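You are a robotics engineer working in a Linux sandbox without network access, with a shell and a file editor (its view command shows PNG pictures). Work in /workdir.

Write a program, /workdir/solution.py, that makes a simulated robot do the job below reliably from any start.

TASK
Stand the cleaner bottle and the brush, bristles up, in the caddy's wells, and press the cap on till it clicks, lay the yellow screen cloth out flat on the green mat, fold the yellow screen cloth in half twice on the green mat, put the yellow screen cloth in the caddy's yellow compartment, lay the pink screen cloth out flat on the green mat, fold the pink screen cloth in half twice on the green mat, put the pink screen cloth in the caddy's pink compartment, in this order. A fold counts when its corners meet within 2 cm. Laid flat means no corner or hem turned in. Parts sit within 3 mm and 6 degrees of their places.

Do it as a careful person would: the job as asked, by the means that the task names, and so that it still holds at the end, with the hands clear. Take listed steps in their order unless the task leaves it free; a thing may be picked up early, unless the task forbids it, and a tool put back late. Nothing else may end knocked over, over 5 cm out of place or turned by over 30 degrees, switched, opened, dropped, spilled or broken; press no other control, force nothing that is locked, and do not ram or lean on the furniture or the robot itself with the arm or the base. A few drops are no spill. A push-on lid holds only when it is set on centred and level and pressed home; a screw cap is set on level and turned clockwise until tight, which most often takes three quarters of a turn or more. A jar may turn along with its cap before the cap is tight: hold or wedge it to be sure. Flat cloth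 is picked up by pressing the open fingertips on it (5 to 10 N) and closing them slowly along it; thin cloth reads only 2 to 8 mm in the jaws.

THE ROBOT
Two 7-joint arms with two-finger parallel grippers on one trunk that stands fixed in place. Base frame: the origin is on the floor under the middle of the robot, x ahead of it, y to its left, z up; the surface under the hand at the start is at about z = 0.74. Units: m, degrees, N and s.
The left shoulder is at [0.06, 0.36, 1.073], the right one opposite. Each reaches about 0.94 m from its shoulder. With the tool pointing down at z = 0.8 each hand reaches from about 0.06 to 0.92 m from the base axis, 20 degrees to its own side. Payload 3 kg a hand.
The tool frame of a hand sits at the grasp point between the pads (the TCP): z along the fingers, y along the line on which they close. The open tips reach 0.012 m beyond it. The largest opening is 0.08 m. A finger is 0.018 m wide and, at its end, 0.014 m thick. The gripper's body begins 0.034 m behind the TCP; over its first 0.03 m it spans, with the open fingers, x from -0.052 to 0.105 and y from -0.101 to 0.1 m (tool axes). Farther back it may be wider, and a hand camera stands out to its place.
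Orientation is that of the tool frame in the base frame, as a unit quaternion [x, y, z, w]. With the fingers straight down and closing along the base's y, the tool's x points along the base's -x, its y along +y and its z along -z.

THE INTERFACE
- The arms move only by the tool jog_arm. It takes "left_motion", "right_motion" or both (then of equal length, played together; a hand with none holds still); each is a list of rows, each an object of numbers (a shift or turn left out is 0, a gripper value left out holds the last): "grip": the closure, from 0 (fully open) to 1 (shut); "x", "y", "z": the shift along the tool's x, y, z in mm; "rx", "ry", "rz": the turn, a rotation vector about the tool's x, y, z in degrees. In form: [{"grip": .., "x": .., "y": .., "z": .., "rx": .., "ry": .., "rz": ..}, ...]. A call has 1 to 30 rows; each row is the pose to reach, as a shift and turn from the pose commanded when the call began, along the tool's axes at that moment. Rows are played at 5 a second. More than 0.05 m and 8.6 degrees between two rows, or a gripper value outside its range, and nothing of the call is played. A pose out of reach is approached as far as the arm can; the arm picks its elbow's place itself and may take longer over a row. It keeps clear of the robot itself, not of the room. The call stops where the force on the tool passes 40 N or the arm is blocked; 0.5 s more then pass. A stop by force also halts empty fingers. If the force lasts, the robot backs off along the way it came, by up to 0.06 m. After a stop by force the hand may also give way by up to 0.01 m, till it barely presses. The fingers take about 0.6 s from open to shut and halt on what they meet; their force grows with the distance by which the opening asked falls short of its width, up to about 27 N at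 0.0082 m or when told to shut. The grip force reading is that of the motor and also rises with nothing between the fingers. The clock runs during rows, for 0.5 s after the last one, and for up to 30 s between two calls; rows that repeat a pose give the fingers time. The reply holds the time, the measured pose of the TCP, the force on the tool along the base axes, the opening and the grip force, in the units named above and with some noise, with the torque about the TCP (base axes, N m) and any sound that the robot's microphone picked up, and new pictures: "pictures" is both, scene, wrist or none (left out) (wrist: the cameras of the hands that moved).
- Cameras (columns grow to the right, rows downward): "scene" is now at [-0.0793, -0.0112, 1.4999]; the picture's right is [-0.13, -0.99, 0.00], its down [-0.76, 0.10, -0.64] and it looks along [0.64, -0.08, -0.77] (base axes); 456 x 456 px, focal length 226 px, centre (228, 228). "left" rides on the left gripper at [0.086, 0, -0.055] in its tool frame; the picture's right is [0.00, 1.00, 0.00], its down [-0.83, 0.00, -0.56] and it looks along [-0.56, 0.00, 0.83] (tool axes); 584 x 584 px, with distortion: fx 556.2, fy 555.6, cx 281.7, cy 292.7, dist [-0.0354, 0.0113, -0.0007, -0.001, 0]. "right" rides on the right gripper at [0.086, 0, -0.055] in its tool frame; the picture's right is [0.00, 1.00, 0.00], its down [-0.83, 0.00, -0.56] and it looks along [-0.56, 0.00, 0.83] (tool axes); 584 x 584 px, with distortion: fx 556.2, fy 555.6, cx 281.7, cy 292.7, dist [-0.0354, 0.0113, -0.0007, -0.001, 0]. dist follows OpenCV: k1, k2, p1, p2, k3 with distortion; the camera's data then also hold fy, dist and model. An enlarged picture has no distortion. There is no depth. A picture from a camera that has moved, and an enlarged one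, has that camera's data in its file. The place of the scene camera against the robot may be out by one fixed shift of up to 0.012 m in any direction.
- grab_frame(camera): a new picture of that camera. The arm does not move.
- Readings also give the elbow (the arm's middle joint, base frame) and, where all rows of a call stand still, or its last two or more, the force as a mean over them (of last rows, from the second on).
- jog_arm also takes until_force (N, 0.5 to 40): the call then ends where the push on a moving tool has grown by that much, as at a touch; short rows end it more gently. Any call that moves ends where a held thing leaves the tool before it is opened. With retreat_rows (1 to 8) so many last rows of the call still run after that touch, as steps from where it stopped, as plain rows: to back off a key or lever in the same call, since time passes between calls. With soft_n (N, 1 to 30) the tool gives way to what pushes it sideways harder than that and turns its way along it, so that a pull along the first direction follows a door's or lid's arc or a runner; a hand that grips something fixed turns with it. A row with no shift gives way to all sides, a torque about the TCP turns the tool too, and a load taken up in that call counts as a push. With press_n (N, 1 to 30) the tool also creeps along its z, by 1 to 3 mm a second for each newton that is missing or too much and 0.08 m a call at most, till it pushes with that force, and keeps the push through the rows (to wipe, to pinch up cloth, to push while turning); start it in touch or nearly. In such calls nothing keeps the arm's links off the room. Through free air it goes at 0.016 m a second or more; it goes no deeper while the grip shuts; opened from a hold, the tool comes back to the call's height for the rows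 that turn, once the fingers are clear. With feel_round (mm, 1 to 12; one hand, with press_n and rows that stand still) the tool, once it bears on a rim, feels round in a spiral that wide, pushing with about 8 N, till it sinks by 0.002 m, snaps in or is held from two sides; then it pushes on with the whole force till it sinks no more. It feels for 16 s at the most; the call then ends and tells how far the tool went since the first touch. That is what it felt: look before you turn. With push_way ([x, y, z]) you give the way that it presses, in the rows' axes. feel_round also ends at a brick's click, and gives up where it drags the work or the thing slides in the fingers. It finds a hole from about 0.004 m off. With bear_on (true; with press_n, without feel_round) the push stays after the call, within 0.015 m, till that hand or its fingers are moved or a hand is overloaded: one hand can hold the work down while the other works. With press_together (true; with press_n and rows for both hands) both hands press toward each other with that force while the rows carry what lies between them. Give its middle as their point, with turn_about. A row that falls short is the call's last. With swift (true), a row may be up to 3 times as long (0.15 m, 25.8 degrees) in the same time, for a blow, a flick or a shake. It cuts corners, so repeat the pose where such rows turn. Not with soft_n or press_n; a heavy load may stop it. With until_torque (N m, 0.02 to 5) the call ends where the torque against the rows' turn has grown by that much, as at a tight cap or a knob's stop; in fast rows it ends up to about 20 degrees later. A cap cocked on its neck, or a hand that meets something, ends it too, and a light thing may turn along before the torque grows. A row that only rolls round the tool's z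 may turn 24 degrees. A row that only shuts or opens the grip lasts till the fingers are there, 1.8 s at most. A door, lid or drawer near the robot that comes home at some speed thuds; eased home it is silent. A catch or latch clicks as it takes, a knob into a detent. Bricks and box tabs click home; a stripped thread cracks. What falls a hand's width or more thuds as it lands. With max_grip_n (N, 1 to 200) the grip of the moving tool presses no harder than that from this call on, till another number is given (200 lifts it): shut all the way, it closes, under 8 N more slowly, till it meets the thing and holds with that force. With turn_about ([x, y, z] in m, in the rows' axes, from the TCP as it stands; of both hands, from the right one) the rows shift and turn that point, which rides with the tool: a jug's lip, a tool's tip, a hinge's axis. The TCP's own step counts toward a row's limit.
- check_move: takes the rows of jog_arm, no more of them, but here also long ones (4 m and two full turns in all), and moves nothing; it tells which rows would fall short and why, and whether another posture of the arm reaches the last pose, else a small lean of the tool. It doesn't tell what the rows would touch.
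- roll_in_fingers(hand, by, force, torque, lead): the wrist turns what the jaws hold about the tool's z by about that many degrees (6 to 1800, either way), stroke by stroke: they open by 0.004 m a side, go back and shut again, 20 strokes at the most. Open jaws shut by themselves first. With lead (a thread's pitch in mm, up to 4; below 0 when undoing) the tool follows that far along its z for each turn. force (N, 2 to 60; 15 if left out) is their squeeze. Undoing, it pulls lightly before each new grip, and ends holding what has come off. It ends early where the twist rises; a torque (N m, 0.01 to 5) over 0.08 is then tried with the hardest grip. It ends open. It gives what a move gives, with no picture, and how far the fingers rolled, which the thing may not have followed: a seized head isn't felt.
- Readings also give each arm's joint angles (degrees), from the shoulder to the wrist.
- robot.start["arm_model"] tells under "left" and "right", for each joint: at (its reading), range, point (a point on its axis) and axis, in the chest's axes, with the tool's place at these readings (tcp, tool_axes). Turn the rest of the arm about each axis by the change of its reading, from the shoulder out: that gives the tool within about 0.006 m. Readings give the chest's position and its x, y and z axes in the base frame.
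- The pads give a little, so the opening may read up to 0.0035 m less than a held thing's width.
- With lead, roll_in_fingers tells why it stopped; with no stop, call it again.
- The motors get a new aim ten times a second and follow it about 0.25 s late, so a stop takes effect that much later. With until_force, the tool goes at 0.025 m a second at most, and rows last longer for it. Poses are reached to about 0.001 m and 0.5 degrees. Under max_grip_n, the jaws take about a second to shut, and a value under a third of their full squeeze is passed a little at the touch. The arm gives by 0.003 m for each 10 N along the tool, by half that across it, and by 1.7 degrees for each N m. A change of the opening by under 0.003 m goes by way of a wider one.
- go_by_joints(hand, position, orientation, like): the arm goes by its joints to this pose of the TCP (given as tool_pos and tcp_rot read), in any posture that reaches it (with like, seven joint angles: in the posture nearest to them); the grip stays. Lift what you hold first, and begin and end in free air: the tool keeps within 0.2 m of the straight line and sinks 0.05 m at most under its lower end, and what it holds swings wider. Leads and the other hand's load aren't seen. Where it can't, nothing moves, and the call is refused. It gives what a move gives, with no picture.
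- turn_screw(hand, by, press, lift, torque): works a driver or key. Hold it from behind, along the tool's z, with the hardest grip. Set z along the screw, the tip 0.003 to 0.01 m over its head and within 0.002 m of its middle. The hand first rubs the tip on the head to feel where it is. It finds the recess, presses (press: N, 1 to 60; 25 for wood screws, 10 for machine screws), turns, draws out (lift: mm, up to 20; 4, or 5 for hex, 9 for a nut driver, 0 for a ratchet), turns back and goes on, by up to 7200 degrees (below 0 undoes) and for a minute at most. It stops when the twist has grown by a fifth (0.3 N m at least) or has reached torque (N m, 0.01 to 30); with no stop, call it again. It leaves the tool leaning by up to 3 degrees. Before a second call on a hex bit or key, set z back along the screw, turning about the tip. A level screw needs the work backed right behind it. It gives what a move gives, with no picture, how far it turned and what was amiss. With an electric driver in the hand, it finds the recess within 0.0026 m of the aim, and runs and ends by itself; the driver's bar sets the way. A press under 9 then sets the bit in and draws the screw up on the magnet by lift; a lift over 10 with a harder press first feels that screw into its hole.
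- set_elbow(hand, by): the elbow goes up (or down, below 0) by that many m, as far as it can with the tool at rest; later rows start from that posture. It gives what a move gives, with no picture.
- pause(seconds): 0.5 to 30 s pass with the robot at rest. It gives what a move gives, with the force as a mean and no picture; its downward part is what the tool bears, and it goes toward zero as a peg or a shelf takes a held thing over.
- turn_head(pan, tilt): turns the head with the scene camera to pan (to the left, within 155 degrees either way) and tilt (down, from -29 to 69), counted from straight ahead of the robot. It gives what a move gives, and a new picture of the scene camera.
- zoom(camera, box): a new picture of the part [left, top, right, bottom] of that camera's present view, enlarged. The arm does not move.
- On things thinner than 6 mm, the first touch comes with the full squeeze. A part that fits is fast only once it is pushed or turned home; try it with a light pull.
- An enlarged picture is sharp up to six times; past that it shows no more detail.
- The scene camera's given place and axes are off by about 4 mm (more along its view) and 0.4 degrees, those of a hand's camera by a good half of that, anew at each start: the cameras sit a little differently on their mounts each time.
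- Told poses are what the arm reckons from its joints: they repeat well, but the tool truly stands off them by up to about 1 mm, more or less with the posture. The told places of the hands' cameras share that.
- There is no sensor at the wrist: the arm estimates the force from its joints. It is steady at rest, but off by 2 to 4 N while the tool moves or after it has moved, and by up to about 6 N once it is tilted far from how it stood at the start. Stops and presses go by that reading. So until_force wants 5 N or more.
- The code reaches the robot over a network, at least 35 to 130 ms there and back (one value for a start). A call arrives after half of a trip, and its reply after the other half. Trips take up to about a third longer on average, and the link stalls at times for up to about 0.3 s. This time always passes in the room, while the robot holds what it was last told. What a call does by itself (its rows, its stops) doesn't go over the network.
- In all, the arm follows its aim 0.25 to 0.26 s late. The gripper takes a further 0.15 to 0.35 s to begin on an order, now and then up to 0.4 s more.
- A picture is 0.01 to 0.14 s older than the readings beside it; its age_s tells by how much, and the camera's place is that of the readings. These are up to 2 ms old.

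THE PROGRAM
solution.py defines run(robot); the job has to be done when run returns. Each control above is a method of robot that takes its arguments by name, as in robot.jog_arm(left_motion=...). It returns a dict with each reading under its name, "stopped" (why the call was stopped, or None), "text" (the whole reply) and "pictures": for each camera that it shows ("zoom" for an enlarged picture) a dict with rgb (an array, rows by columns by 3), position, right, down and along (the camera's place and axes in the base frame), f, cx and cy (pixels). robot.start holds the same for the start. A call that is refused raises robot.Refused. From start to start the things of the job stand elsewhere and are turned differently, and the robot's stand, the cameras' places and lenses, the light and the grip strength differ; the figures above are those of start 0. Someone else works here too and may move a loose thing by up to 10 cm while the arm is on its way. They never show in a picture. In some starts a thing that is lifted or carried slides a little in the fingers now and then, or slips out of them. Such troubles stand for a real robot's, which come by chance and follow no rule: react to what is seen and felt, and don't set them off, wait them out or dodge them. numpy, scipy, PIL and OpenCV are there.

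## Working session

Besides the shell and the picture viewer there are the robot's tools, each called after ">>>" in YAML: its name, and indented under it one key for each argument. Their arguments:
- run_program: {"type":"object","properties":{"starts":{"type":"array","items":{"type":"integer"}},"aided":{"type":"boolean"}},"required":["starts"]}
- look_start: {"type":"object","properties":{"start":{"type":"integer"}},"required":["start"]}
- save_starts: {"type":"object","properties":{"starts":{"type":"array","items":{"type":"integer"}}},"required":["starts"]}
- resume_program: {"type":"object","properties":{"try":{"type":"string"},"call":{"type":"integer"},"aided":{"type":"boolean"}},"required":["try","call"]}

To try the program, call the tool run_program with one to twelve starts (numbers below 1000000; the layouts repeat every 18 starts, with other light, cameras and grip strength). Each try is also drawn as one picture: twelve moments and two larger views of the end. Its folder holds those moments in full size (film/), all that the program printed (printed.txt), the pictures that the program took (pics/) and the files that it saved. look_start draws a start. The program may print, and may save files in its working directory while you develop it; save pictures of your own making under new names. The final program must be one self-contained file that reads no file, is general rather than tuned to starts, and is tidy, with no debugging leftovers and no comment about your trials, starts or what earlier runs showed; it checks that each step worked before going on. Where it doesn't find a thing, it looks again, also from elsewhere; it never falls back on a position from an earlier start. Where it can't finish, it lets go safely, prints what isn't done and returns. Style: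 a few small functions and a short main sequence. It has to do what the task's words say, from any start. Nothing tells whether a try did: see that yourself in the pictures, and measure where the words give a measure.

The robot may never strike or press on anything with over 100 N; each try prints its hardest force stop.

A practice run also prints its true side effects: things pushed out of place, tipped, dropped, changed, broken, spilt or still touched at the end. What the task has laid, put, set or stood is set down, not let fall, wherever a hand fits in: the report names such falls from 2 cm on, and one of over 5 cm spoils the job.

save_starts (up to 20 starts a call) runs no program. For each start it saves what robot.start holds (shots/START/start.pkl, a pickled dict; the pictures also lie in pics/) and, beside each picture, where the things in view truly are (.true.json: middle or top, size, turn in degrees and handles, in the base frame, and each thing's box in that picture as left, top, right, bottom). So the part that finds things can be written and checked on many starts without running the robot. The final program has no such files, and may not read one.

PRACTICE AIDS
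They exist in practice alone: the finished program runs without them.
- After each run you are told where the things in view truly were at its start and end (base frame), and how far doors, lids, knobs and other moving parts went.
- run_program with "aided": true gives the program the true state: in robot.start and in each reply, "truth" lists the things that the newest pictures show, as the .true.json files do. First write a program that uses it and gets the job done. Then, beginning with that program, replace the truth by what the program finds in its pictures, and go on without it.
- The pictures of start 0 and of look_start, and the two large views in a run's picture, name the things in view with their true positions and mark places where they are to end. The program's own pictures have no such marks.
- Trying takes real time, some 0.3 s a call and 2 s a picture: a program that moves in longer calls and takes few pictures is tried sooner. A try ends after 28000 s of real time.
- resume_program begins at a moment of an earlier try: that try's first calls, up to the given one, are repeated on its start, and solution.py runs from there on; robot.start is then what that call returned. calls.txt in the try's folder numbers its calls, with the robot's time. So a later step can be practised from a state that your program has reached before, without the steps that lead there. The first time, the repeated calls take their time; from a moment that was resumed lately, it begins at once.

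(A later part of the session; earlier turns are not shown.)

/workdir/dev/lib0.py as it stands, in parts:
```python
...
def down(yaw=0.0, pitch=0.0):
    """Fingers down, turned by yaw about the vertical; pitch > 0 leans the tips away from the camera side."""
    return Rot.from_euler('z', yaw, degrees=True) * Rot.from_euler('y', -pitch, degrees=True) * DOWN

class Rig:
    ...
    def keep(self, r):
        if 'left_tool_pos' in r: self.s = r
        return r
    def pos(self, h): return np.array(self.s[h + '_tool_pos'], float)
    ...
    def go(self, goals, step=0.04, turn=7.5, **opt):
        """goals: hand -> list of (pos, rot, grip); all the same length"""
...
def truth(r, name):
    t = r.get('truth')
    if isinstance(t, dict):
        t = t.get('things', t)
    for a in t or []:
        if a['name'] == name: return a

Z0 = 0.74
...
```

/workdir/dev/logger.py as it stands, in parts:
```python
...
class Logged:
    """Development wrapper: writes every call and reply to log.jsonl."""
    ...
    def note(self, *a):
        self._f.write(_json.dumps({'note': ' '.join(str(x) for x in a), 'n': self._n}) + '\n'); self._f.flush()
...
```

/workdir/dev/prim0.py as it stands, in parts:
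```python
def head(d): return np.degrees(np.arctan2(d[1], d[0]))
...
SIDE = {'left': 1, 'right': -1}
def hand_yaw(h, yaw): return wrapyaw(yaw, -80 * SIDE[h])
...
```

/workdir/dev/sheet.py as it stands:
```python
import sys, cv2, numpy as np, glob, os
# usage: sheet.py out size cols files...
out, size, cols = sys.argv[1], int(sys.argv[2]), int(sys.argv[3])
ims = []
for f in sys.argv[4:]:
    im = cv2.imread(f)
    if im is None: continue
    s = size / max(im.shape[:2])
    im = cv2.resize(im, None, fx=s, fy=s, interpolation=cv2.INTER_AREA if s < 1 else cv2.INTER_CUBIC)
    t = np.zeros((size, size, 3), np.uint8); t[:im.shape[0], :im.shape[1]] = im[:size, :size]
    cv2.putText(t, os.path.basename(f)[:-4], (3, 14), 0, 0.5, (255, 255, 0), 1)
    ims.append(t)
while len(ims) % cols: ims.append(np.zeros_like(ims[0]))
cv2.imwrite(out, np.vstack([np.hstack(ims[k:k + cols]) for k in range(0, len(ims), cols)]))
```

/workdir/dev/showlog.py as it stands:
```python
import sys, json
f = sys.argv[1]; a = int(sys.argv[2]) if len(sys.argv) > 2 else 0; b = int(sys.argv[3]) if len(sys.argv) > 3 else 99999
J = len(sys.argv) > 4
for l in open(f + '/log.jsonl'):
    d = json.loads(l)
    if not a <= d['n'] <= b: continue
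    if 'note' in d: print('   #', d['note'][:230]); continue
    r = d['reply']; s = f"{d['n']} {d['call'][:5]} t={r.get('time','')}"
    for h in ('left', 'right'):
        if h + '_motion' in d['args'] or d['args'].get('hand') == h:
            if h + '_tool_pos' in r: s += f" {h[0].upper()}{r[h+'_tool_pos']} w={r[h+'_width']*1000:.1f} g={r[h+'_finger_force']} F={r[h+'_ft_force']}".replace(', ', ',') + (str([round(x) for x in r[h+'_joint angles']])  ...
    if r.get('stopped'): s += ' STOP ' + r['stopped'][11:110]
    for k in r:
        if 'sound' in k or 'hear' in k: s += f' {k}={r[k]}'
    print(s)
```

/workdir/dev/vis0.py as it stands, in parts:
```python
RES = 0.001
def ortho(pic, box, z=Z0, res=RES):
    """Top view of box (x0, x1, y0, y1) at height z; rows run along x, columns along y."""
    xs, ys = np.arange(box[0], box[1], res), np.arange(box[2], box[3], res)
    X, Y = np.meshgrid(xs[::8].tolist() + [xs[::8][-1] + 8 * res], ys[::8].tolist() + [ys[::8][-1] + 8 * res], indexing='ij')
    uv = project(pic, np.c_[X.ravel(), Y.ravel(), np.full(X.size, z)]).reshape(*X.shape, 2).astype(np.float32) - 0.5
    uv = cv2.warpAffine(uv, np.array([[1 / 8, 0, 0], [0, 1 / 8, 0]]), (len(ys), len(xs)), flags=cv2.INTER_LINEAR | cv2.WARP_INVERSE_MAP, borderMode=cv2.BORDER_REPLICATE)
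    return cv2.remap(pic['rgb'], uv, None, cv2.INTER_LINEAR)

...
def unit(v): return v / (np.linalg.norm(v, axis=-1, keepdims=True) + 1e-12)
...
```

View /workdir/view/a.png

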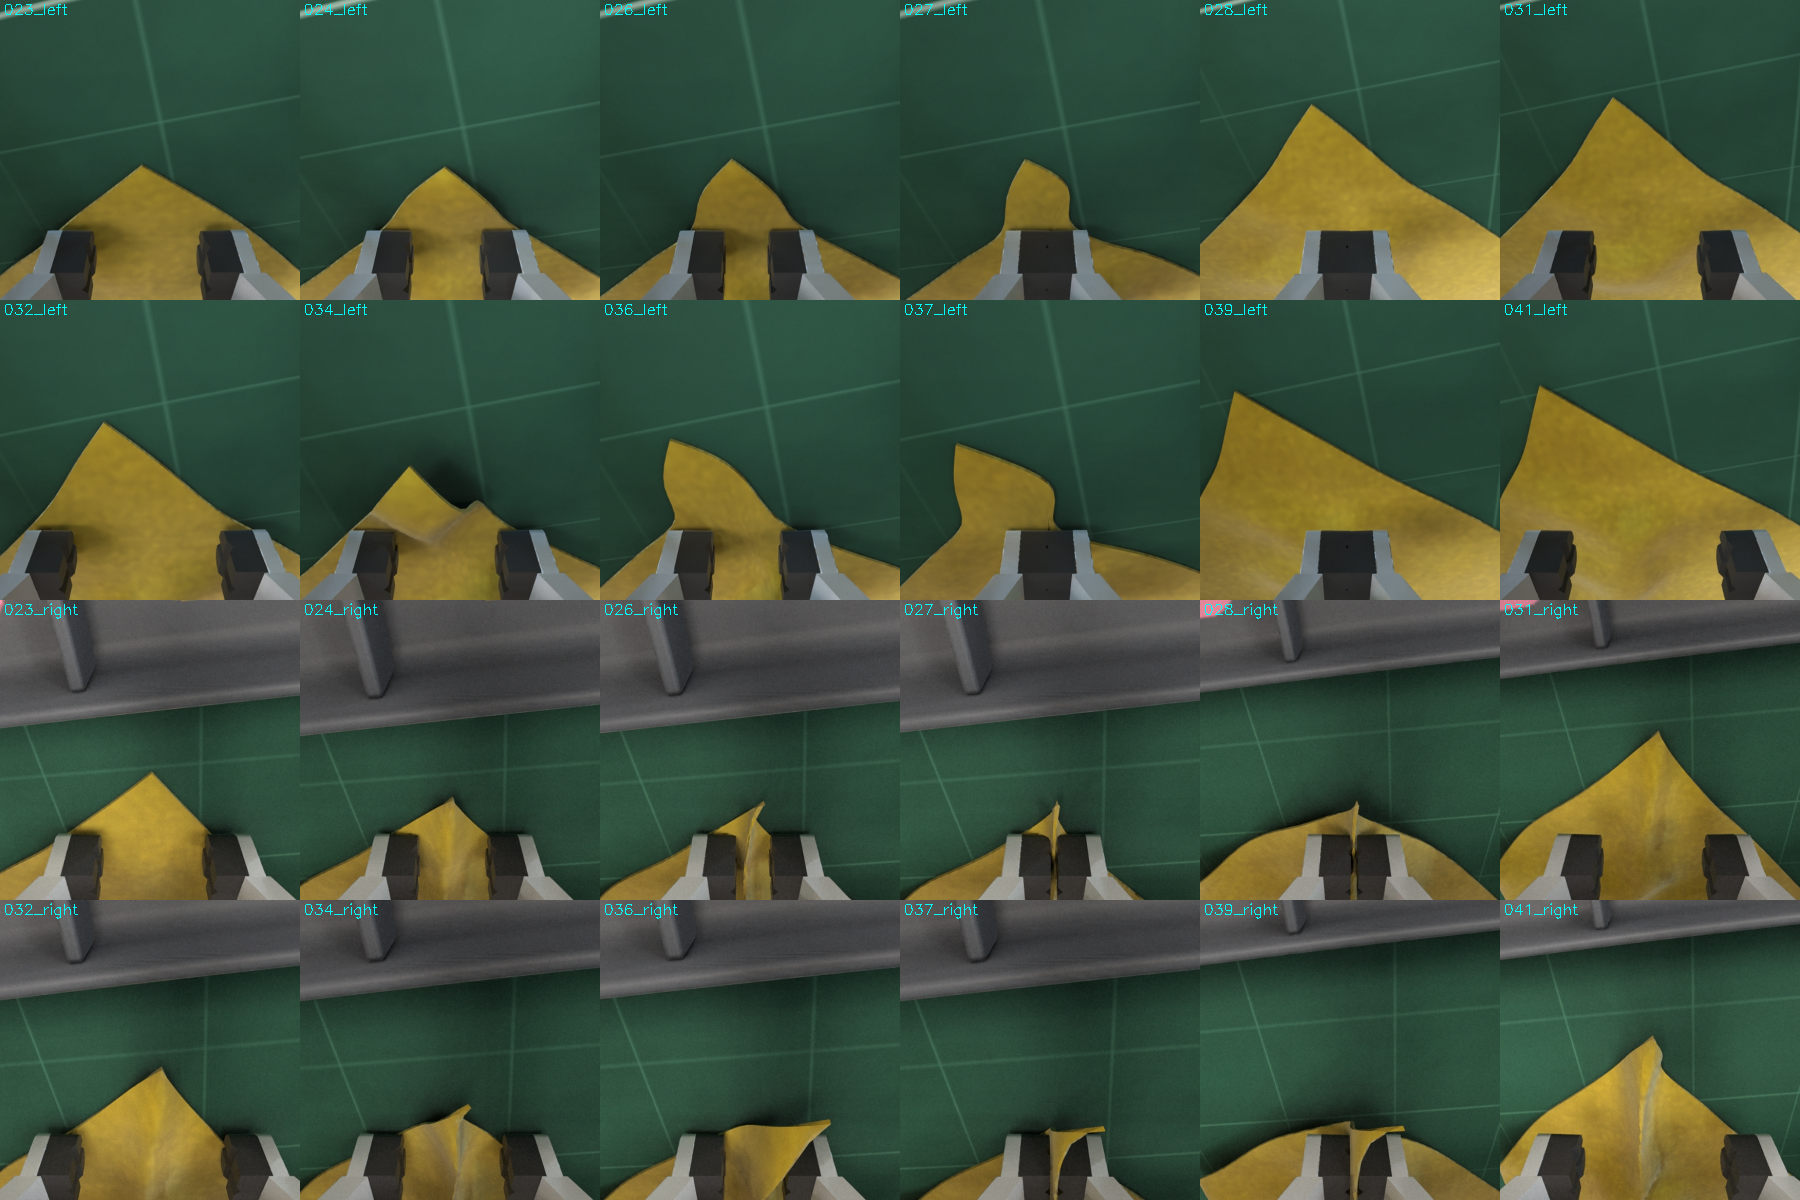

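```bash
cd /workdir; cat > dev/e7.py <<'EOF'
def run(robot):
    robot = Logged(robot)
    rig = Rig(robot)
    N = 'yellow screen cloth'
    K0 = {'left': np.array([0.47, 0.117]), 'right': np.array([0.622, -0.124])}
    tests = [('v', 0.032, 0.022, 0.014, 7, 4), ('v', 0.044, 0.030, 0.014, 7, 4), ('u', 0.032, 0.022, 0.014, 7, 4), ('v', 0.036, 0.012, 0.014, 7, 4)]
    for n, (ax, op, a, b, pr, cl) in enumerate(tests):
        u = unit(K0['right'] - K0['left']); v = np.array([-u[1], u[0]])
        g0 = 1 - op / 0.08
        sp = {}
        for h in SIDE:
            uu = u * SIDE[h]
            c, o = (v, uu) if ax == 'v' else (uu, v)
            sp[h] = (K0[h] + a * c + b * o, hand_yaw(h, head(o)))
        rig.go({h: [([*p, Z0 + 0.05], down(yaw), g0), ([*p, Z0 + 0.0145], down(yaw), g0)] for h, (p, yaw) in sp.items()}, step=0.048, turn=8.4, pictures='wrist')
        gs = np.linspace(g0, 1, cl + 1)
        rows = [{'grip': float(g)} for g in [g0] * 2 + list(gs[1:])]
        r = rig.keep(robot.jog_arm(left_motion=rows, right_motion=rows, press_n=pr, pictures='wrist'))
        r = rig.go({h: [(rig.pos(h) + [0, 0, 0.03], None, None)] for h in SIDE}, step=0.015)
        print(ax, op, a, b, pr, cl, r['left_width'], r['right_width'])
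        rig.go({h: [([*sp[h][0], Z0 + 0.013], None, None)] for h in SIDE}, step=0.015)
        r = rig.go({h: [(None, None, g0), (rig.pos(h) + [0, 0, 0.03], None, g0)] for h in SIDE}, step=0.015, pictures='wrist')
        K = np.array(truth(r, N)['own_corners'])[:, :2]
        K0 = {h: K[np.argmin(np.linalg.norm(K - K0[h], axis=1))] for h in SIDE}
        print(K0)
EOF
cd dev; cat lib0.py logger.py vis0.py prim0.py e7.py > ../solution.py
```

```text
(no output)
```

>>> resume_program:
  try: "runs/007_start6"
  call: 14
  aided: true

```text
start 6: the program ran to its end; ended at 122 s after 20 calls; force stops 0; side effects: none; picture: runs/009_start6/film.png
truly, at the start (base frame, m): cleaning caddy middle [0.636, -0.284, 0.758], turned -89.0 degrees; screen cleaner bottle middle [0.586, -0.285, 0.803], turned -89.0 degrees; dusting brush middle [0.685, -0.223, 0.791], turned -89.0 degrees; bottle cap middle [0.49, -0.222, 0.76], turned 91.0 degrees; yellow screen cloth middle [0.538, 0.308, 0.758], its own corners [[0.478, 0.239, 0.741], [0.527, 0.314, 0.741], [0.584, 0.408, 0.741], [0.621, 0.335, 0.753]], 21% lying open; green mat top [0.657, -0.125, 0.74], turned -90.0 degrees; caddy's yellow compartment top [0.538, -0.259, 0.744], turned -89.0 degrees; pink screen cloth middle [0.819, 0.345, 0.759], its own corners [[0.737, 0.296, 0.775], [0.736, 0.402, 0.741], [0.779, 0.456, 0.768], [0.885, 0.268, 0.752]], 30% lying open; caddy's pink compartment top [0.732, -0.255, 0.744], turned -89.0 degrees; orange t-shirt middle [0.621, -0.596, 0.793], its own corners (two of the hem, then the upper outer ends) [[0.741, -0.576, 0.795], [0.737, -0.641, 0.79], [0.65, -0.667, 0.791], [0.655, -0.525, 0.793]], the middle of its top edge [0.746, -0.597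, 0.789], 28% lying open; folded orange t-shirt middle [0.63, -0.603, 0.771], turned -89.0 degrees; folded orange t-shirt middle [0.639, -0.598, 0.75], turned -91.0 degrees
truly, at the end (base frame, m): cleaning caddy middle [0.636, -0.284, 0.758], turned -89.0 degrees; screen cleaner bottle middle [0.586, -0.285, 0.803], turned -89.0 degrees; dusting brush middle [0.685, -0.223, 0.791], turned -89.0 degrees; bottle cap middle [0.49, -0.222, 0.76], turned 91.0 degrees; yellow screen cloth middle [0.611, 0.069, 0.744], its own corners [[0.615, -0.128, 0.743], [0.465, 0.094, 0.741], [0.652, 0.267, 0.747], [0.609, 0.036, 0.741]], 72% lying open; green mat top [0.657, -0.125, 0.74], turned -90.0 degrees; caddy's yellow compartment top [0.538, -0.259, 0.744], turned -89.0 degrees; pink screen cloth middle [0.819, 0.345, 0.759], its own corners [[0.737, 0.296, 0.775], [0.736, 0.402, 0.741], [0.779, 0.456, 0.768], [0.885, 0.268, 0.752]], 30% lying open; caddy's pink compartment top [0.732, -0.255, 0.744], turned -89.0 degrees
v 0.032 0.022 0.014 7 4 0.0024 0.002
{'left': array([0.488, 0.11 ]), 'right': array([ 0.618, -0.123])}
v 0.044 0.03 0.014 7 4 0.0026 0.003
{'left': array([0.476, 0.112]), 'right': array([ 0.617, -0.127])}
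u 0.032 0.022 0.014 7 4 0.0 0.002
{'left': array([0.471, 0.099]), 'right': array([ 0.609, -0.132])}
v 0.036 0.012 0.014 7 4 0.0026 0.0019
{'left': array([0.465, 0.094]), 'right': array([ 0.615, -0.128])}
```

```bash
cd /workdir; R=runs/009_start6; python3 dev/showlog.py $R | cut -c1-170; python3 dev/sheet.py view/a.png 260 6 $(ls $R/pics/*left.png | tail -12) $(ls $R/pics/*right.png | tail -12)
```

```text
1 jog_a t=54.3 L[0.4956,0.1178,0.7546] w=31.9 g=0.0 F=[-0.9,-0.3,0.9] R[0.6318,-0.1004,0.7554] w=32.4 g=0.0 F=[1.0,0.1,-0.6]
2 jog_a t=62.0 L[0.496,0.1175,0.7546] w=2.4 g=3.9 F=[1.2,0.0,6.8] R[0.6332,-0.1,0.7538] w=7.8 g=3.7 F=[-0.5,1.2,6.6]
3 jog_a t=63.8 L[0.4955,0.1173,0.7821] w=2.4 g=4.4 F=[0.7,0.6,1.0] R[0.6315,-0.1009,0.7793] w=2.0 g=20.9 F=[0.8,-0.5,-0.4]
4 jog_a t=64.7 L[0.4965,0.117,0.7547] w=2.4 g=4.3 F=[0.3,2.0,5.5] R[0.6345,-0.0993,0.7575] w=2.0 g=21.4 F=[-1.6,1.3,10.3]
5 jog_a t=71.4 L[0.4962,0.1169,0.7833] w=32.4 g=0.1 F=[-0.4,0.6,0.1] R[0.633,-0.1007,0.7831] w=32.0 g=0.0 F=[1.6,0.6,-1.6]
6 jog_a t=73.2 L[0.5209,0.1123,0.7541] w=47.4 g=0.0 F=[0.5,1.1,0.8] R[0.6375,-0.0966,0.7543] w=44.0 g=0.0 F=[0.9,0.7,-0.3]
7 jog_a t=85.3 L[0.5211,0.1118,0.7536] w=2.6 g=5.8 F=[-0.9,-1.6,8.0] R[0.6391,-0.0954,0.7539] w=3.1 g=5.3 F=[1.2,1.7,6.5]
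8 jog_a t=86.5 L[0.5202,0.1124,0.7808] w=2.6 g=5.3 F=[-0.9,1.1,1.6] R[0.6373,-0.0962,0.7798] w=3.0 g=4.6 F=[1.3,0.3,-1.6]
9 jog_a t=87.6 L[0.5216,0.1125,0.7536] w=2.6 g=5.0 F=[0.0,1.7,4.1] R[0.6383,-0.0964,0.754] w=3.0 g=5.3 F=[1.0,0.6,2.4]
10 jog_a t=90.0 L[0.5215,0.1125,0.7829] w=43.9 g=0.0 F=[0.2,0.7,-0.4] R[0.6381,-0.0959,0.7825] w=44.2 g=0.0 F=[0.6,1.0,-0.5]
11 jog_a t=93.2 L[0.4993,0.0998,0.7548] w=31.9 g=0.1 F=[0.3,1.0,1.0] R[0.6174,-0.101,0.7545] w=32.2 g=0.1 F=[0.4,-0.2,-1.0]
12 jog_a t=100.7 L[0.4994,0.0996,0.7539] w=0.0 g=4.6 F=[-0.2,1.8,7.0] R[0.6184,-0.1001,0.7536] w=11.8 g=21.3 F=[0.6,3.0,7.0]
13 jog_a t=102.4 L[0.4991,0.1008,0.7812] w=0.0 g=4.5 F=[0.6,-0.2,1.2] R[0.6173,-0.1013,0.7798] w=2.0 g=24.8 F=[1.1,1.6,-1.2]
14 jog_a t=103.5 L[0.499,0.0995,0.754] w=0.0 g=4.6 F=[-1.3,1.3,3.7] R[0.62,-0.1006,0.7588] w=2.0 g=25.0 F=[0.4,-0.1,10.0]
15 jog_a t=105.8 L[0.4991,0.1002,0.7831] w=32.0 g=0.0 F=[-0.4,1.0,0.7] R[0.6181,-0.1001,0.7834] w=32.0 g=0.0 F=[0.4,1.3,-1.8]
16 jog_a t=108.9 L[0.488,0.0927,0.7548] w=36.0 g=0.1 F=[0.0,1.4,2.0] R[0.6125,-0.1146,0.7542] w=36.1 g=0.1 F=[0.6,0.8,0.6]
17 jog_a t=116.5 L[0.4889,0.0921,0.7537] w=2.6 g=17.4 F=[-0.9,-0.3,5.6] R[0.6135,-0.1131,0.7534] w=7.6 g=3.0 F=[0.4,0.5,8.1]
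18 jog_a t=118.2 L[0.4881,0.0927,0.7806] w=2.6 g=17.5 F=[-0.6,1.2,1.0] R[0.6123,-0.1143,0.7787] w=1.9 g=25.0 F=[0.7,1.2,0.0]
19 jog_a t=119.2 L[0.4885,0.0929,0.7539] w=2.6 g=16.9 F=[-1.6,1.4,6.0] R[0.6123,-0.1137,0.7546] w=1.9 g=25.2 F=[-0.2,1.6,0.8]
20 jog_a t=121.5 L[0.4884,0.0931,0.7834] w=35.6 g=0.0 F=[0.6,-0.1,1.0] R[0.6125,-0.114,0.7831] w=35.9 g=0.0 F=[0.7,0.3,0.1]
```

View /workdir/view/a.png

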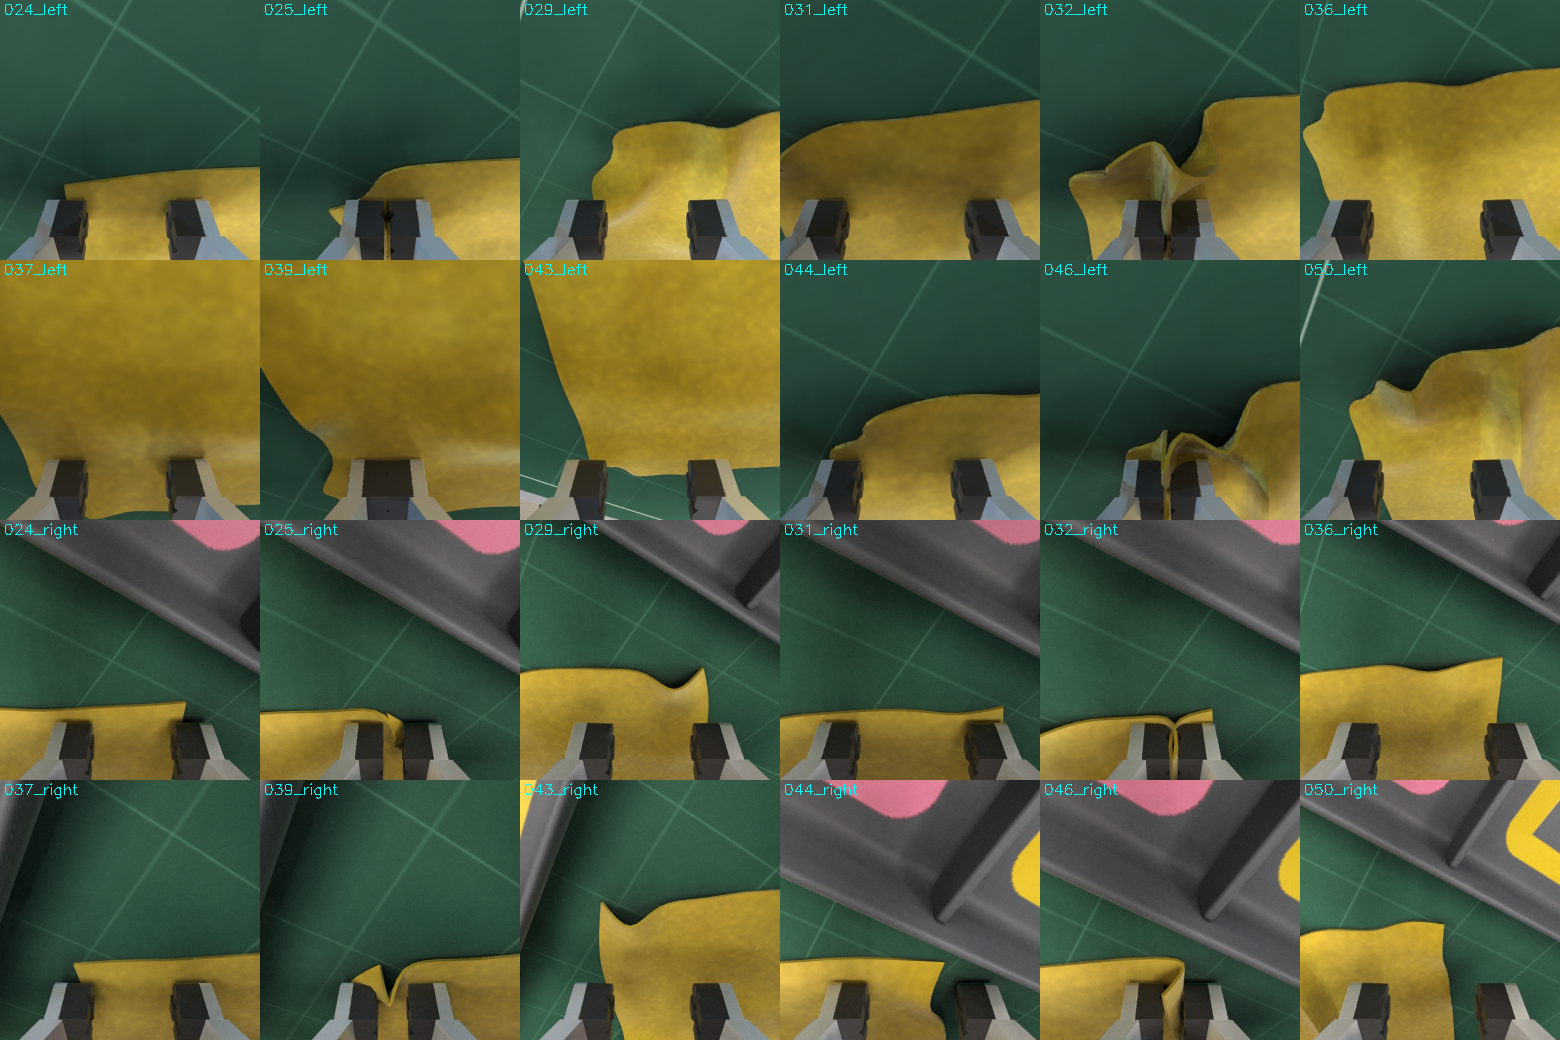

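```bash
cd /workdir
python3 - <<'EOF'
import pickle, numpy as np
s = pickle.load(open('shots/6/start.pkl','rb'))
for h in ('left','right'):
    m = s['arm_model'][h]
    print(h, m if not isinstance(m, dict) else {k:v for k,v in m.items()})
EOF
cat > dev/core.py <<'EOF'
import numpy as np
import cv2
from scipy.ndimage import gaussian_filter1d
from scipy.spatial.transform import Rotation as Rot

TABLE = 0.74
TOUCH = TABLE + 0.0125      # TCP height at which the fingertips meet the mat
SIDE = {'left': 1, 'right': -1}
KEEP = float('nan')


def unit(v):
    return v / (np.linalg.norm(v, axis=-1, keepdims=True) + 1e-12)


def cross(a, b):
    return a[..., 0] * b[..., 1] - a[..., 1] * b[..., 0]


def perp(v):
    return np.array([-v[1], v[0]])


def heading(v):
    return np.degrees(np.arctan2(v[1], v[0]))


def towards(angle):
    return np.array([np.cos(np.radians(angle)), np.sin(np.radians(angle))])


def wrap(angle, middle=0.0, period=360.0):
    return (angle - middle + period / 2) % period - period / 2 + middle


def dist(a, b):
    return float(np.linalg.norm(np.asarray(a)[:2] - np.asarray(b)[:2]))


def attitude(yaw, pitch=0.0, roll=0.0):
    """Fingers down, the hand camera looking towards yaw; pitch leans the hand over to the camera's side."""
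    return Rot.from_euler('ZYX', [yaw, -pitch, roll], degrees=True) * Rot.from_quat([0, 1, 0, 0])


def closure(opening):
    return float(np.clip(1 - opening / 0.08, 0, 1))


class Arms:
    """Moves the hands through poses (x, y, z, yaw, pitch, roll) in the base frame."""

    def __init__(self, robot):
        self.robot, self.state = robot, robot.start

    def jog(self, **call):
        self.state = self.robot.jog_arm(**call)
        return self.state

    def pose(self, hand):
        turn = Rot.from_quat(self.state[hand + '_tcp_rot']) * Rot.from_quat([0, 1, 0, 0]).inv()
        yaw, pitch, roll = turn.as_euler('ZYX', degrees=True)
        return np.array([*self.state[hand + '_tool_pos'], wrap(yaw, -80 * SIDE[hand]), -pitch, roll])

    def width(self, hand):
        return self.state[hand + '_width']

    def rows(self, hand, path, grip):
        origin, back = np.array(self.state[hand + '_tool_pos']), Rot.from_quat(self.state[hand + '_tcp_rot']).inv()
        rows = []
        for q in path:
            step = (*back.apply(q[:3] - origin) * 1000, *(back * attitude(*q[3:])).as_rotvec(degrees=True))
            rows.append(dict(zip(('x', 'y', 'z', 'rx', 'ry', 'rz'), map(float, step))))
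            if grip is not None:
                rows[-1]['grip'] = grip
        return rows

    def move(self, goals, speed=0.23, smooth=1, opening=None, **options):
        """goals: hand -> waypoints, KEEP or a missing value holding the last. smooth averages rows against swinging."""
        ways = {}
        for hand, points in goals.items():
            way = [self.pose(hand)]
            for point in points:
                q = np.r_[point, [KEEP] * (6 - len(point))]
                way.append(np.where(np.isnan(q), way[-1], q))
            ways[hand] = np.array(way)
        steps = [np.diff(way, axis=0) for way in ways.values()]
        seconds = np.max([np.maximum(np.linalg.norm(d[:, :3], axis=1) / speed, np.linalg.norm(d[:, 3:], axis=1) / 38)
                          for d in steps], axis=0)
        knots = np.r_[0, np.cumsum(seconds + 1e-6)]
        times = np.linspace(0, knots[-1], int(np.ceil(knots[-1] / 0.2)) + 1)[1:]
        paths = {}
        for hand, way in ways.items():
            path = np.array([np.interp(times, knots, column) for column in way.T]).T
            path = np.vstack([way[:1]] * (smooth - 1) + [path] + [way[-1:]] * (smooth - 1))
            paths[hand] = np.array([path[i:i + smooth].mean(axis=0) for i in range(len(path) - smooth + 1)])
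        count = len(times) + smooth - 1
        grip = None if opening is None else closure(opening)
        pictures = options.pop('pictures', None)
        for first in range(0, count, 30):
            if pictures and first + 30 >= count:
                options['pictures'] = pictures
            reply = self.jog(**{hand + '_motion': self.rows(hand, path[first:first + 30], grip)
                                for hand, path in paths.items()}, **options)
            if reply['stopped']:
                break
        return reply
EOF
cat > dev/devlib.py <<'EOF'

def project(pic, pts):
    pts = np.atleast_2d(pts) - pic['position']
    c = pts @ np.array([pic['right'], pic['down'], pic['along']]).T
    x, y = c[:, 0] / c[:, 2], c[:, 1] / c[:, 2]
    if pic.get('dist') is not None:
        k1, k2, p1, p2, k3 = pic['dist']
        r2 = x * x + y * y
        k = 1 + r2 * (k1 + r2 * (k2 + r2 * k3))
        x, y = x * k + 2 * p1 * x * y + p2 * (r2 + 2 * x * x), y * k + p1 * (r2 + 2 * y * y) + 2 * p2 * x * y
    return np.c_[pic['f'] * x + pic['cx'], pic.get('fy', pic['f']) * y + pic['cy']]

def truth(r, name):
    for a in r.get('truth') or []:
        if a['name'] == name: return a
Z0 = TABLE
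def own(r, name):
    a = truth(r, name + ' screen cloth')
    return np.array(a['own_corners']), a['lies_open']

def top_pose(c, yaw, height=0.47, pitch=-8):
    R = attitude(yaw, pitch)
    along = R.apply([-0.56, 0, 0.83])
    cam = np.array([c[0], c[1], TABLE]) - along * height / -along[2]
    return [*(cam - R.apply([0.086, 0, -0.055])), yaw, pitch, 0]

def dev_look(arms, c, name, tag, height=0.47):
    r = arms.move({h: [top_pose(c, -90 * SIDE[h], height)] for h in SIDE}, opening=0.08, pictures='wrist')
    box = (c[0] - 0.22, c[0] + 0.22, c[1] - 0.22, c[1] + 0.22)
    K, op = own(r, name)
    arms.robot.note(tag, K.tolist(), op)
    ims = []
    for h in SIDE:
        im = np.ascontiguousarray(ortho(r['pictures'][h], box)[..., ::-1])
        for k in K: cv2.circle(im, (int((k[1] - box[2]) / RES), int((k[0] - box[0]) / RES)), 4, (0, 0, 255), 1)
        cv2.putText(im, f'{op}', (5, 40), 0, 0.6, (255, 255, 255), 1)
        ims.append(im)
    cv2.imwrite(tag + '.png', ims[0]); cv2.imwrite(tag + 'r.png', ims[1])
    return K, op

def dev_pinch(arms, spots, opening=0.044, press=7, close=8, settle=4, z=TOUCH + 0.004, pictures=None, **kw):
    arms.move({h: [[*q[:2], TOUCH + 0.07, *q[2:]], [*q[:2], z]] for h, q in spots.items()}, opening=opening)
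    gs = [closure(opening)] * settle + list(np.linspace(closure(opening), 1, close + 1)[1:]) + [1, 1, 1]
    rows = [{'grip': float(g), 'x': 0.2 * (i % 2)} for i, g in enumerate(gs)]
    if pictures: kw['pictures'] = pictures
    return arms.jog(**{h + '_motion': rows for h in spots}, press_n=press, **kw)
EOF
cat > dev/e8.py <<'EOF'
def run(robot):
    robot = Logged(robot)
    arms = Arms(robot)
    mx, my = 0.657, -0.125
    K0 = {'left': np.array([0.47, 0.117]), 'right': np.array([0.622, -0.124])}
    u = unit(K0['right'] - K0['left']); v = perp(u)
    spots = {h: [*(K0[h] + 0.028 * v + 0.013 * u * SIDE[h]), wrap(heading(u * SIDE[h]), -80 * SIDE[h]), 0] for h in SIDE}
    r = dev_pinch(arms, spots, opening=0.042, pictures='wrist')
    x0 = max(0.33, mx - 0.33); Y = my + 0.19; x1 = mx + 0.06
    mid = (K0['left'] + K0['right']) / 2
    half = 0.115
    arms.move({h: [(KEEP, KEEP, 0.80), (mid[0], mid[1] + SIDE[h] * half, 1.05, -90 * SIDE[h]), (x0, Y + SIDE[h] * half, 1.08)] for h in SIDE}, speed=0.2, smooth=5, opening=0)
    r = arms.move({h: [(x0, Y + SIDE[h] * 0.16, 1.08)] for h in SIDE}, speed=0.025, until_force=5, pictures='both')
    half = (arms.pose('left') - arms.pose('right'))[1] / 2
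    print('sep', round(2 * half, 3), r['left_width'], r['right_width'])
    half -= 0.009
    arms.move({h: [(x0 + 0.01, Y + SIDE[h] * half, 1.06), (x0 + 0.16, KEEP, 0.95), (x1 - 0.05, KEEP, 0.79), (x1, KEEP, 0.759)] for h in SIDE}, speed=0.16, smooth=5, pictures='wrist')
    arms.move({h: [arms.pose(h)] for h in SIDE}, opening=0.05, pictures='wrist')
    arms.move({h: [(KEEP, KEEP, 0.82)] for h in SIDE}, pictures='wrist')
    print(dev_look(arms, (x1 - 0.11, Y), 'yellow', 'o0'))
    for i in range(6): robot.pause(seconds=0.5)
EOF
cat > dev/mk.sh <<'EOF'
#!/bin/bash
cd /workdir/dev; cat core.py logger.py vis0.py devlib.py "$@" | sed 's/z=Z0, res/z=TABLE, res/' > ../solution.py; python3 -m py_compile ../solution.py; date
EOF
chmod +x dev/mk.sh; dev/mk.sh e8.py
```

```text
left {'at': [12.18, 5.58, 7.51, 119.59, -0.9, 54.84, 20.2], 'range': [[-164.0, 164.0], [-99.0, 99.0], [-164.0, 164.0], [6.0, 174.0], [-164.0, 164.0], [-33.0, 179.0], [-209.0, 119.0]], 'point': [[0.06, 0.36, 0.0], [0.06, 0.36, 0.0], [0.09, 0.3535, 0.3145], [0.1673, 0.3258, 0.3065], [0.5072, 0.2024, 0.1531], [0.5072, 0.2024, 0.1531], [0.5899, 0.172, 0.0461]], 'axis': [[0.0, 0.0, -1.0], [0.211, 0.9775, 0.0], [-0.0951, 0.0205, -0.9953], [0.3362, 0.9417, -0.0127], [-0.7678, 0.2819, 0.5753], [0.3448, 0.9387, 0.0002], [-0.0007, 0.0001, 1.0]], 'slides': [False, False, False, False, False, False, False], 'tcp': [0.5899, 0.172, -0.0539], 'tool_axes': [[-1.0, -0.0005, -0.0007], [-0.0005, 1.0, -0.0001], [0.0007, -0.0001, -1.0]]}
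right {'at': [6.29, -2.29, 4.56, 134.08, 0.23, 48.24, 10.69], 'range': [[-164.0, 164.0], [-99.0, 99.0], [-164.0, 164.0], [6.0, 174.0], [-164.0, 164.0], [-33.0, 179.0], [-209.0, 119.0]], 'point': [[0.06, -0.36, 0.0], [0.06, -0.36, 0.0], [0.0474, -0.3614, 0.3157], [0.1284, -0.3459, 0.319], [0.4637, -0.2823, 0.1246], [0.4637, -0.2823, 0.1246], [0.5501, -0.266, 0.0176]], 'axis': [[0.0, 0.0, 1.0], [-0.1095, 0.994, 0.0], [-0.0397, -0.0044, 0.9992], [-0.1881, 0.9821, -0.0032], [0.7327, 0.1382, -0.6664], [-0.1855, 0.9826, -0.0002], [-0.0005, -0.0003, -1.0]], 'slides': [False, False, False, False, False, False, False], 'tcp': [0.5501, -0.266, -0.0824], 'tool_axes': [[-1.0, 0.0, 0.0005], [0.0, 1.0, -0.0003], [-0.0005, -0.0003, -1.0]]}
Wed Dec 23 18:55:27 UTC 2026
```

>>> resume_program:
  try: "runs/007_start6"
  call: 14
  aided: true

```text
start 6: the program ran to its end; ended at 82 s after 14 calls; force stops 0; side effects: none; picture: runs/010_start6/film.png
truly, at the start (base frame, m): cleaning caddy middle [0.636, -0.284, 0.758], turned -89.0 degrees; screen cleaner bottle middle [0.586, -0.285, 0.803], turned -89.0 degrees; dusting brush middle [0.685, -0.223, 0.791], turned -89.0 degrees; bottle cap middle [0.49, -0.222, 0.76], turned 91.0 degrees; yellow screen cloth middle [0.538, 0.308, 0.758], its own corners [[0.478, 0.239, 0.741], [0.527, 0.314, 0.741], [0.584, 0.408, 0.741], [0.621, 0.335, 0.753]], 21% lying open; green mat top [0.657, -0.125, 0.74], turned -90.0 degrees; caddy's yellow compartment top [0.538, -0.259, 0.744], turned -89.0 degrees; pink screen cloth middle [0.819, 0.345, 0.759], its own corners [[0.737, 0.296, 0.775], [0.736, 0.402, 0.741], [0.779, 0.456, 0.768], [0.885, 0.268, 0.752]], 30% lying open; caddy's pink compartment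 top [0.732, -0.255, 0.744], turned -89.0 degrees; orange t-shirt middle [0.621, -0.596, 0.793], its own corners (two of the hem, then the upper outer ends) [[0.741, -0.576, 0.795], [0.737, -0.641, 0.79], [0.65, -0.667, 0.791], [0.655, -0.525, 0.793]], the middle of its top edge [0.746, -0.597, 0.789], 28% lying open; folded orange t-shirt middle [0.63, -0.603, 0.771], turned -89.0 degrees; folded orange t-shirt middle [0.639, -0.598, 0.75], turned -91.0 degrees
truly, at the end (base frame, m): cleaning caddy middle [0.636, -0.284, 0.758], turned -89.0 degrees; screen cleaner bottle middle [0.586, -0.285, 0.803], turned -89.0 degrees; dusting brush middle [0.685, -0.223, 0.791], turned -89.0 degrees; bottle cap middle [0.49, -0.222, 0.76], turned 91.0 degrees; yellow screen cloth middle [0.555, 0.206, 0.747], its own corners [[0.485, 0.187, 0.742], [0.7, 0.229, 0.744], [0.59, 0.306, 0.741], [0.385, 0.185, 0.72]], 64% lying open; green mat top [0.657, -0.125, 0.74], turned -90.0 degrees; caddy's yellow compartment top [0.538, -0.259, 0.744], turned -89.0 degrees; pink screen cloth middle [0.819, 0.345, 0.759], its own corners [[0.737, 0.296, 0.775], [0.736, 0.402, 0.741], [0.779, 0.456, 0.768], [0.885, 0.268, 0.752]], 30% lying open; caddy's pink compartment top [0.732, -0.255, 0.744], turned -89.0 degrees
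sep 0.32 0.0025 0.0
(array([[0.485, 0.187, 0.742],
       [0.7  , 0.229, 0.744],
       [0.59 , 0.306, 0.741],
       [0.385, 0.185, 0.72 ]]), 0.64)
```

```bash
cd /workdir; R=runs/010_start6; python3 dev/showlog.py $R | cut -c1-170; python3 dev/sheet.py view/a.png 300 6 $(ls $R/pics/*left.png | tail -6) $(ls $R/pics/*right.png | tail -6) $R/o0.png $(ls $R/pics/*scene.png | tail -1)
```

```text
1 jog_a t=54.2 L[0.5004,0.1218,0.7565] w=42.0 g=0.0 F=[-0.8,-0.1,0.9] R[0.6373,-0.0982,0.7565] w=41.8 g=0.0 F=[1.2,0.3,-0.9]
2 jog_a t=59.9 L[0.5004,0.1207,0.7538] w=2.6 g=25.5 F=[0.4,0.4,7.2] R[0.6387,-0.0974,0.7538] w=0.0 g=19.0 F=[-0.8,2.0,7.6]
3 jog_a t=64.1 L[0.3312,0.1797,1.079] w=2.5 g=24.9 F=[0.2,0.3,0.5] R[0.3294,-0.0497,1.0757] w=0.0 g=19.3 F=[1.2,-0.2,-0.6]
4 jog_a t=66.7 L[0.3302,0.2247,1.0792] w=2.5 g=24.6 F=[-1.2,-0.3,1.4] R[0.3299,-0.0955,1.0799] w=0.0 g=19.5 F=[0.4,-0.2,-1.9]
5 jog_a t=71.3 L[0.7179,0.2165,0.7598] w=2.5 g=25.2 F=[-1.1,0.6,1.2] R[0.7174,-0.0853,0.7594] w=0.0 g=19.9 F=[1.7,-0.4,-1.2]
6 jog_a t=72.7 L[0.718,0.2171,0.7601] w=50.2 g=0.0 F=[-0.3,0.6,0.2] R[0.7174,-0.0853,0.7595] w=49.8 g=0.1 F=[1.5,-0.2,-0.7]
7 jog_a t=73.7 L[0.7173,0.2173,0.8187] w=50.2 g=0.0 F=[0.5,-0.3,0.0] R[0.7171,-0.0864,0.8189] w=49.8 g=0.0 F=[2.0,0.0,-0.3]
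8 jog_a t=76.0 L[0.6054,0.2168,1.1438] w=80.0 g=0.0 F=[0.7,-0.5,1.0] R[0.606,-0.087,1.1445] w=79.8 g=0.0 F=[0.2,0.6,-1.2]
   # o0 [[0.485, 0.187, 0.742], [0.7, 0.229, 0.744], [0.59, 0.306, 0.741], [0.385, 0.185, 0.72]] 0.64
9 pause t=77.0
10 pause t=78.1
11 pause t=79.2
12 pause t=80.2
13 pause t=81.3
14 pause t=82.3
```

View /workdir/view/a.png

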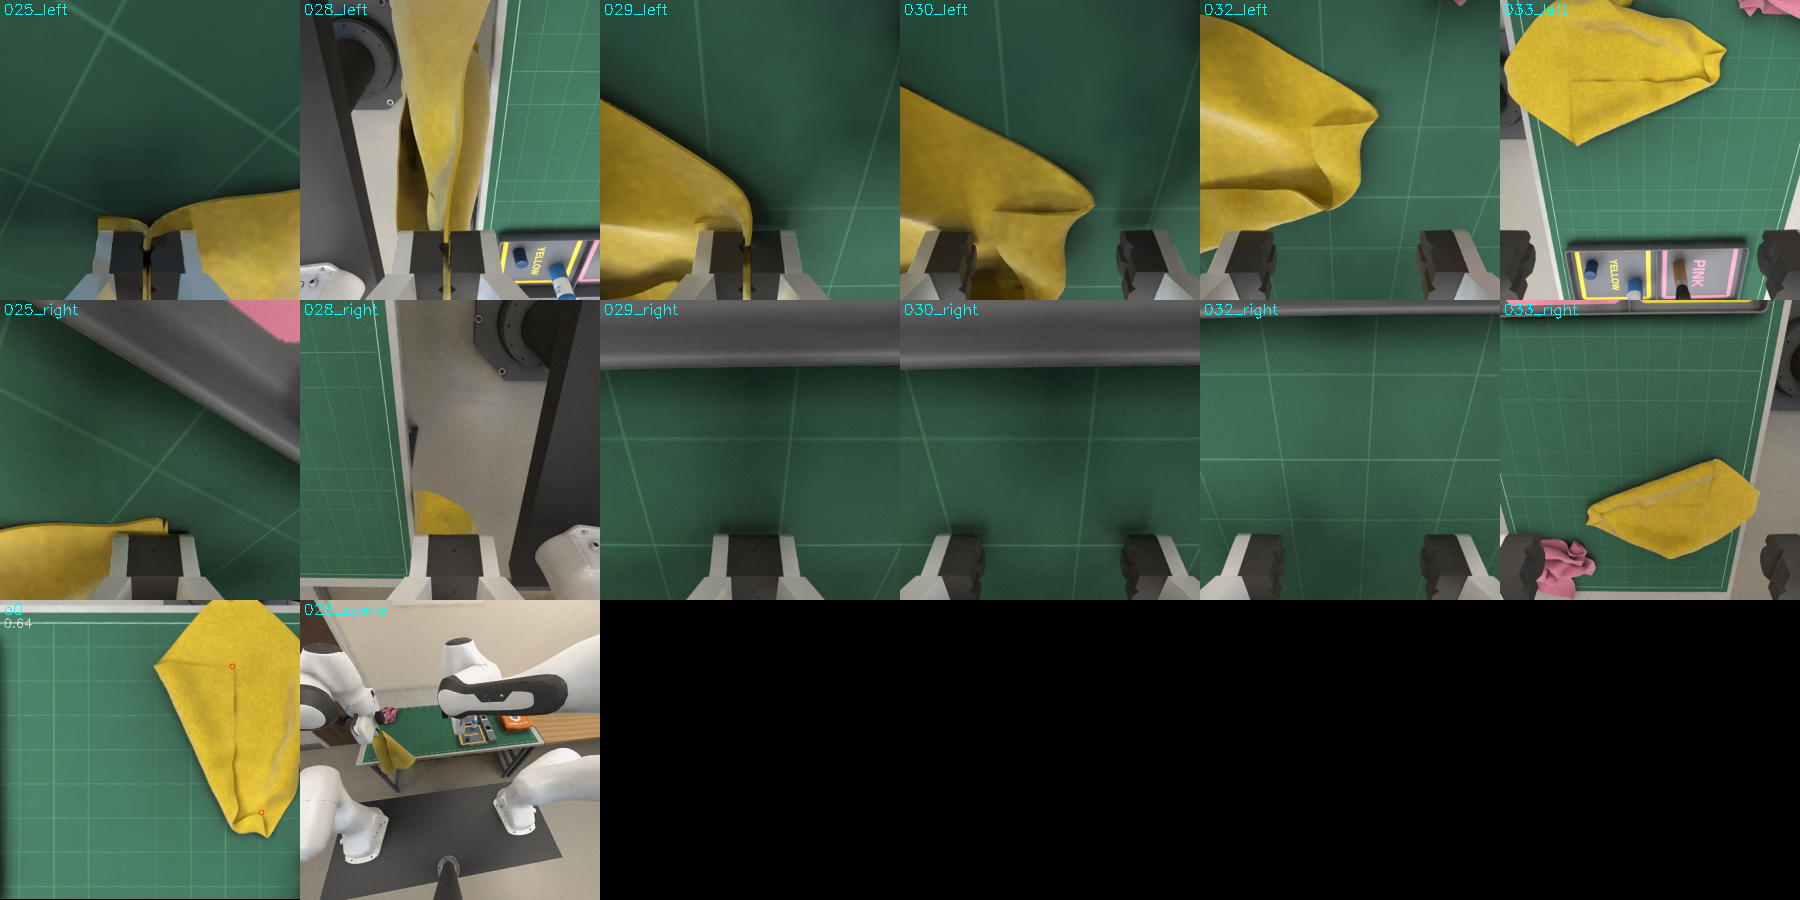

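```bash
cd /workdir; python3 - <<'EOF'
import cv2, numpy as np
fs = ['runs/010_start6/pics/025_right.png','runs/010_start6/pics/025_left.png','runs/009_start6/pics/025_left.png','runs/009_start6/pics/032_right.png','runs/009_start6/pics/025_right.png','runs/009_start6/pics/039_right.png']
ims=[cv2.resize(cv2.imread(f)[370:584,140:440],None,fx=2,fy=2,interpolation=cv2.INTER_CUBIC) for f in fs]
cv2.imwrite('view/a.png', np.vstack([np.hstack(ims[:3]),np.hstack(ims[3:])]))
EOF
```

```text
(no output)
```

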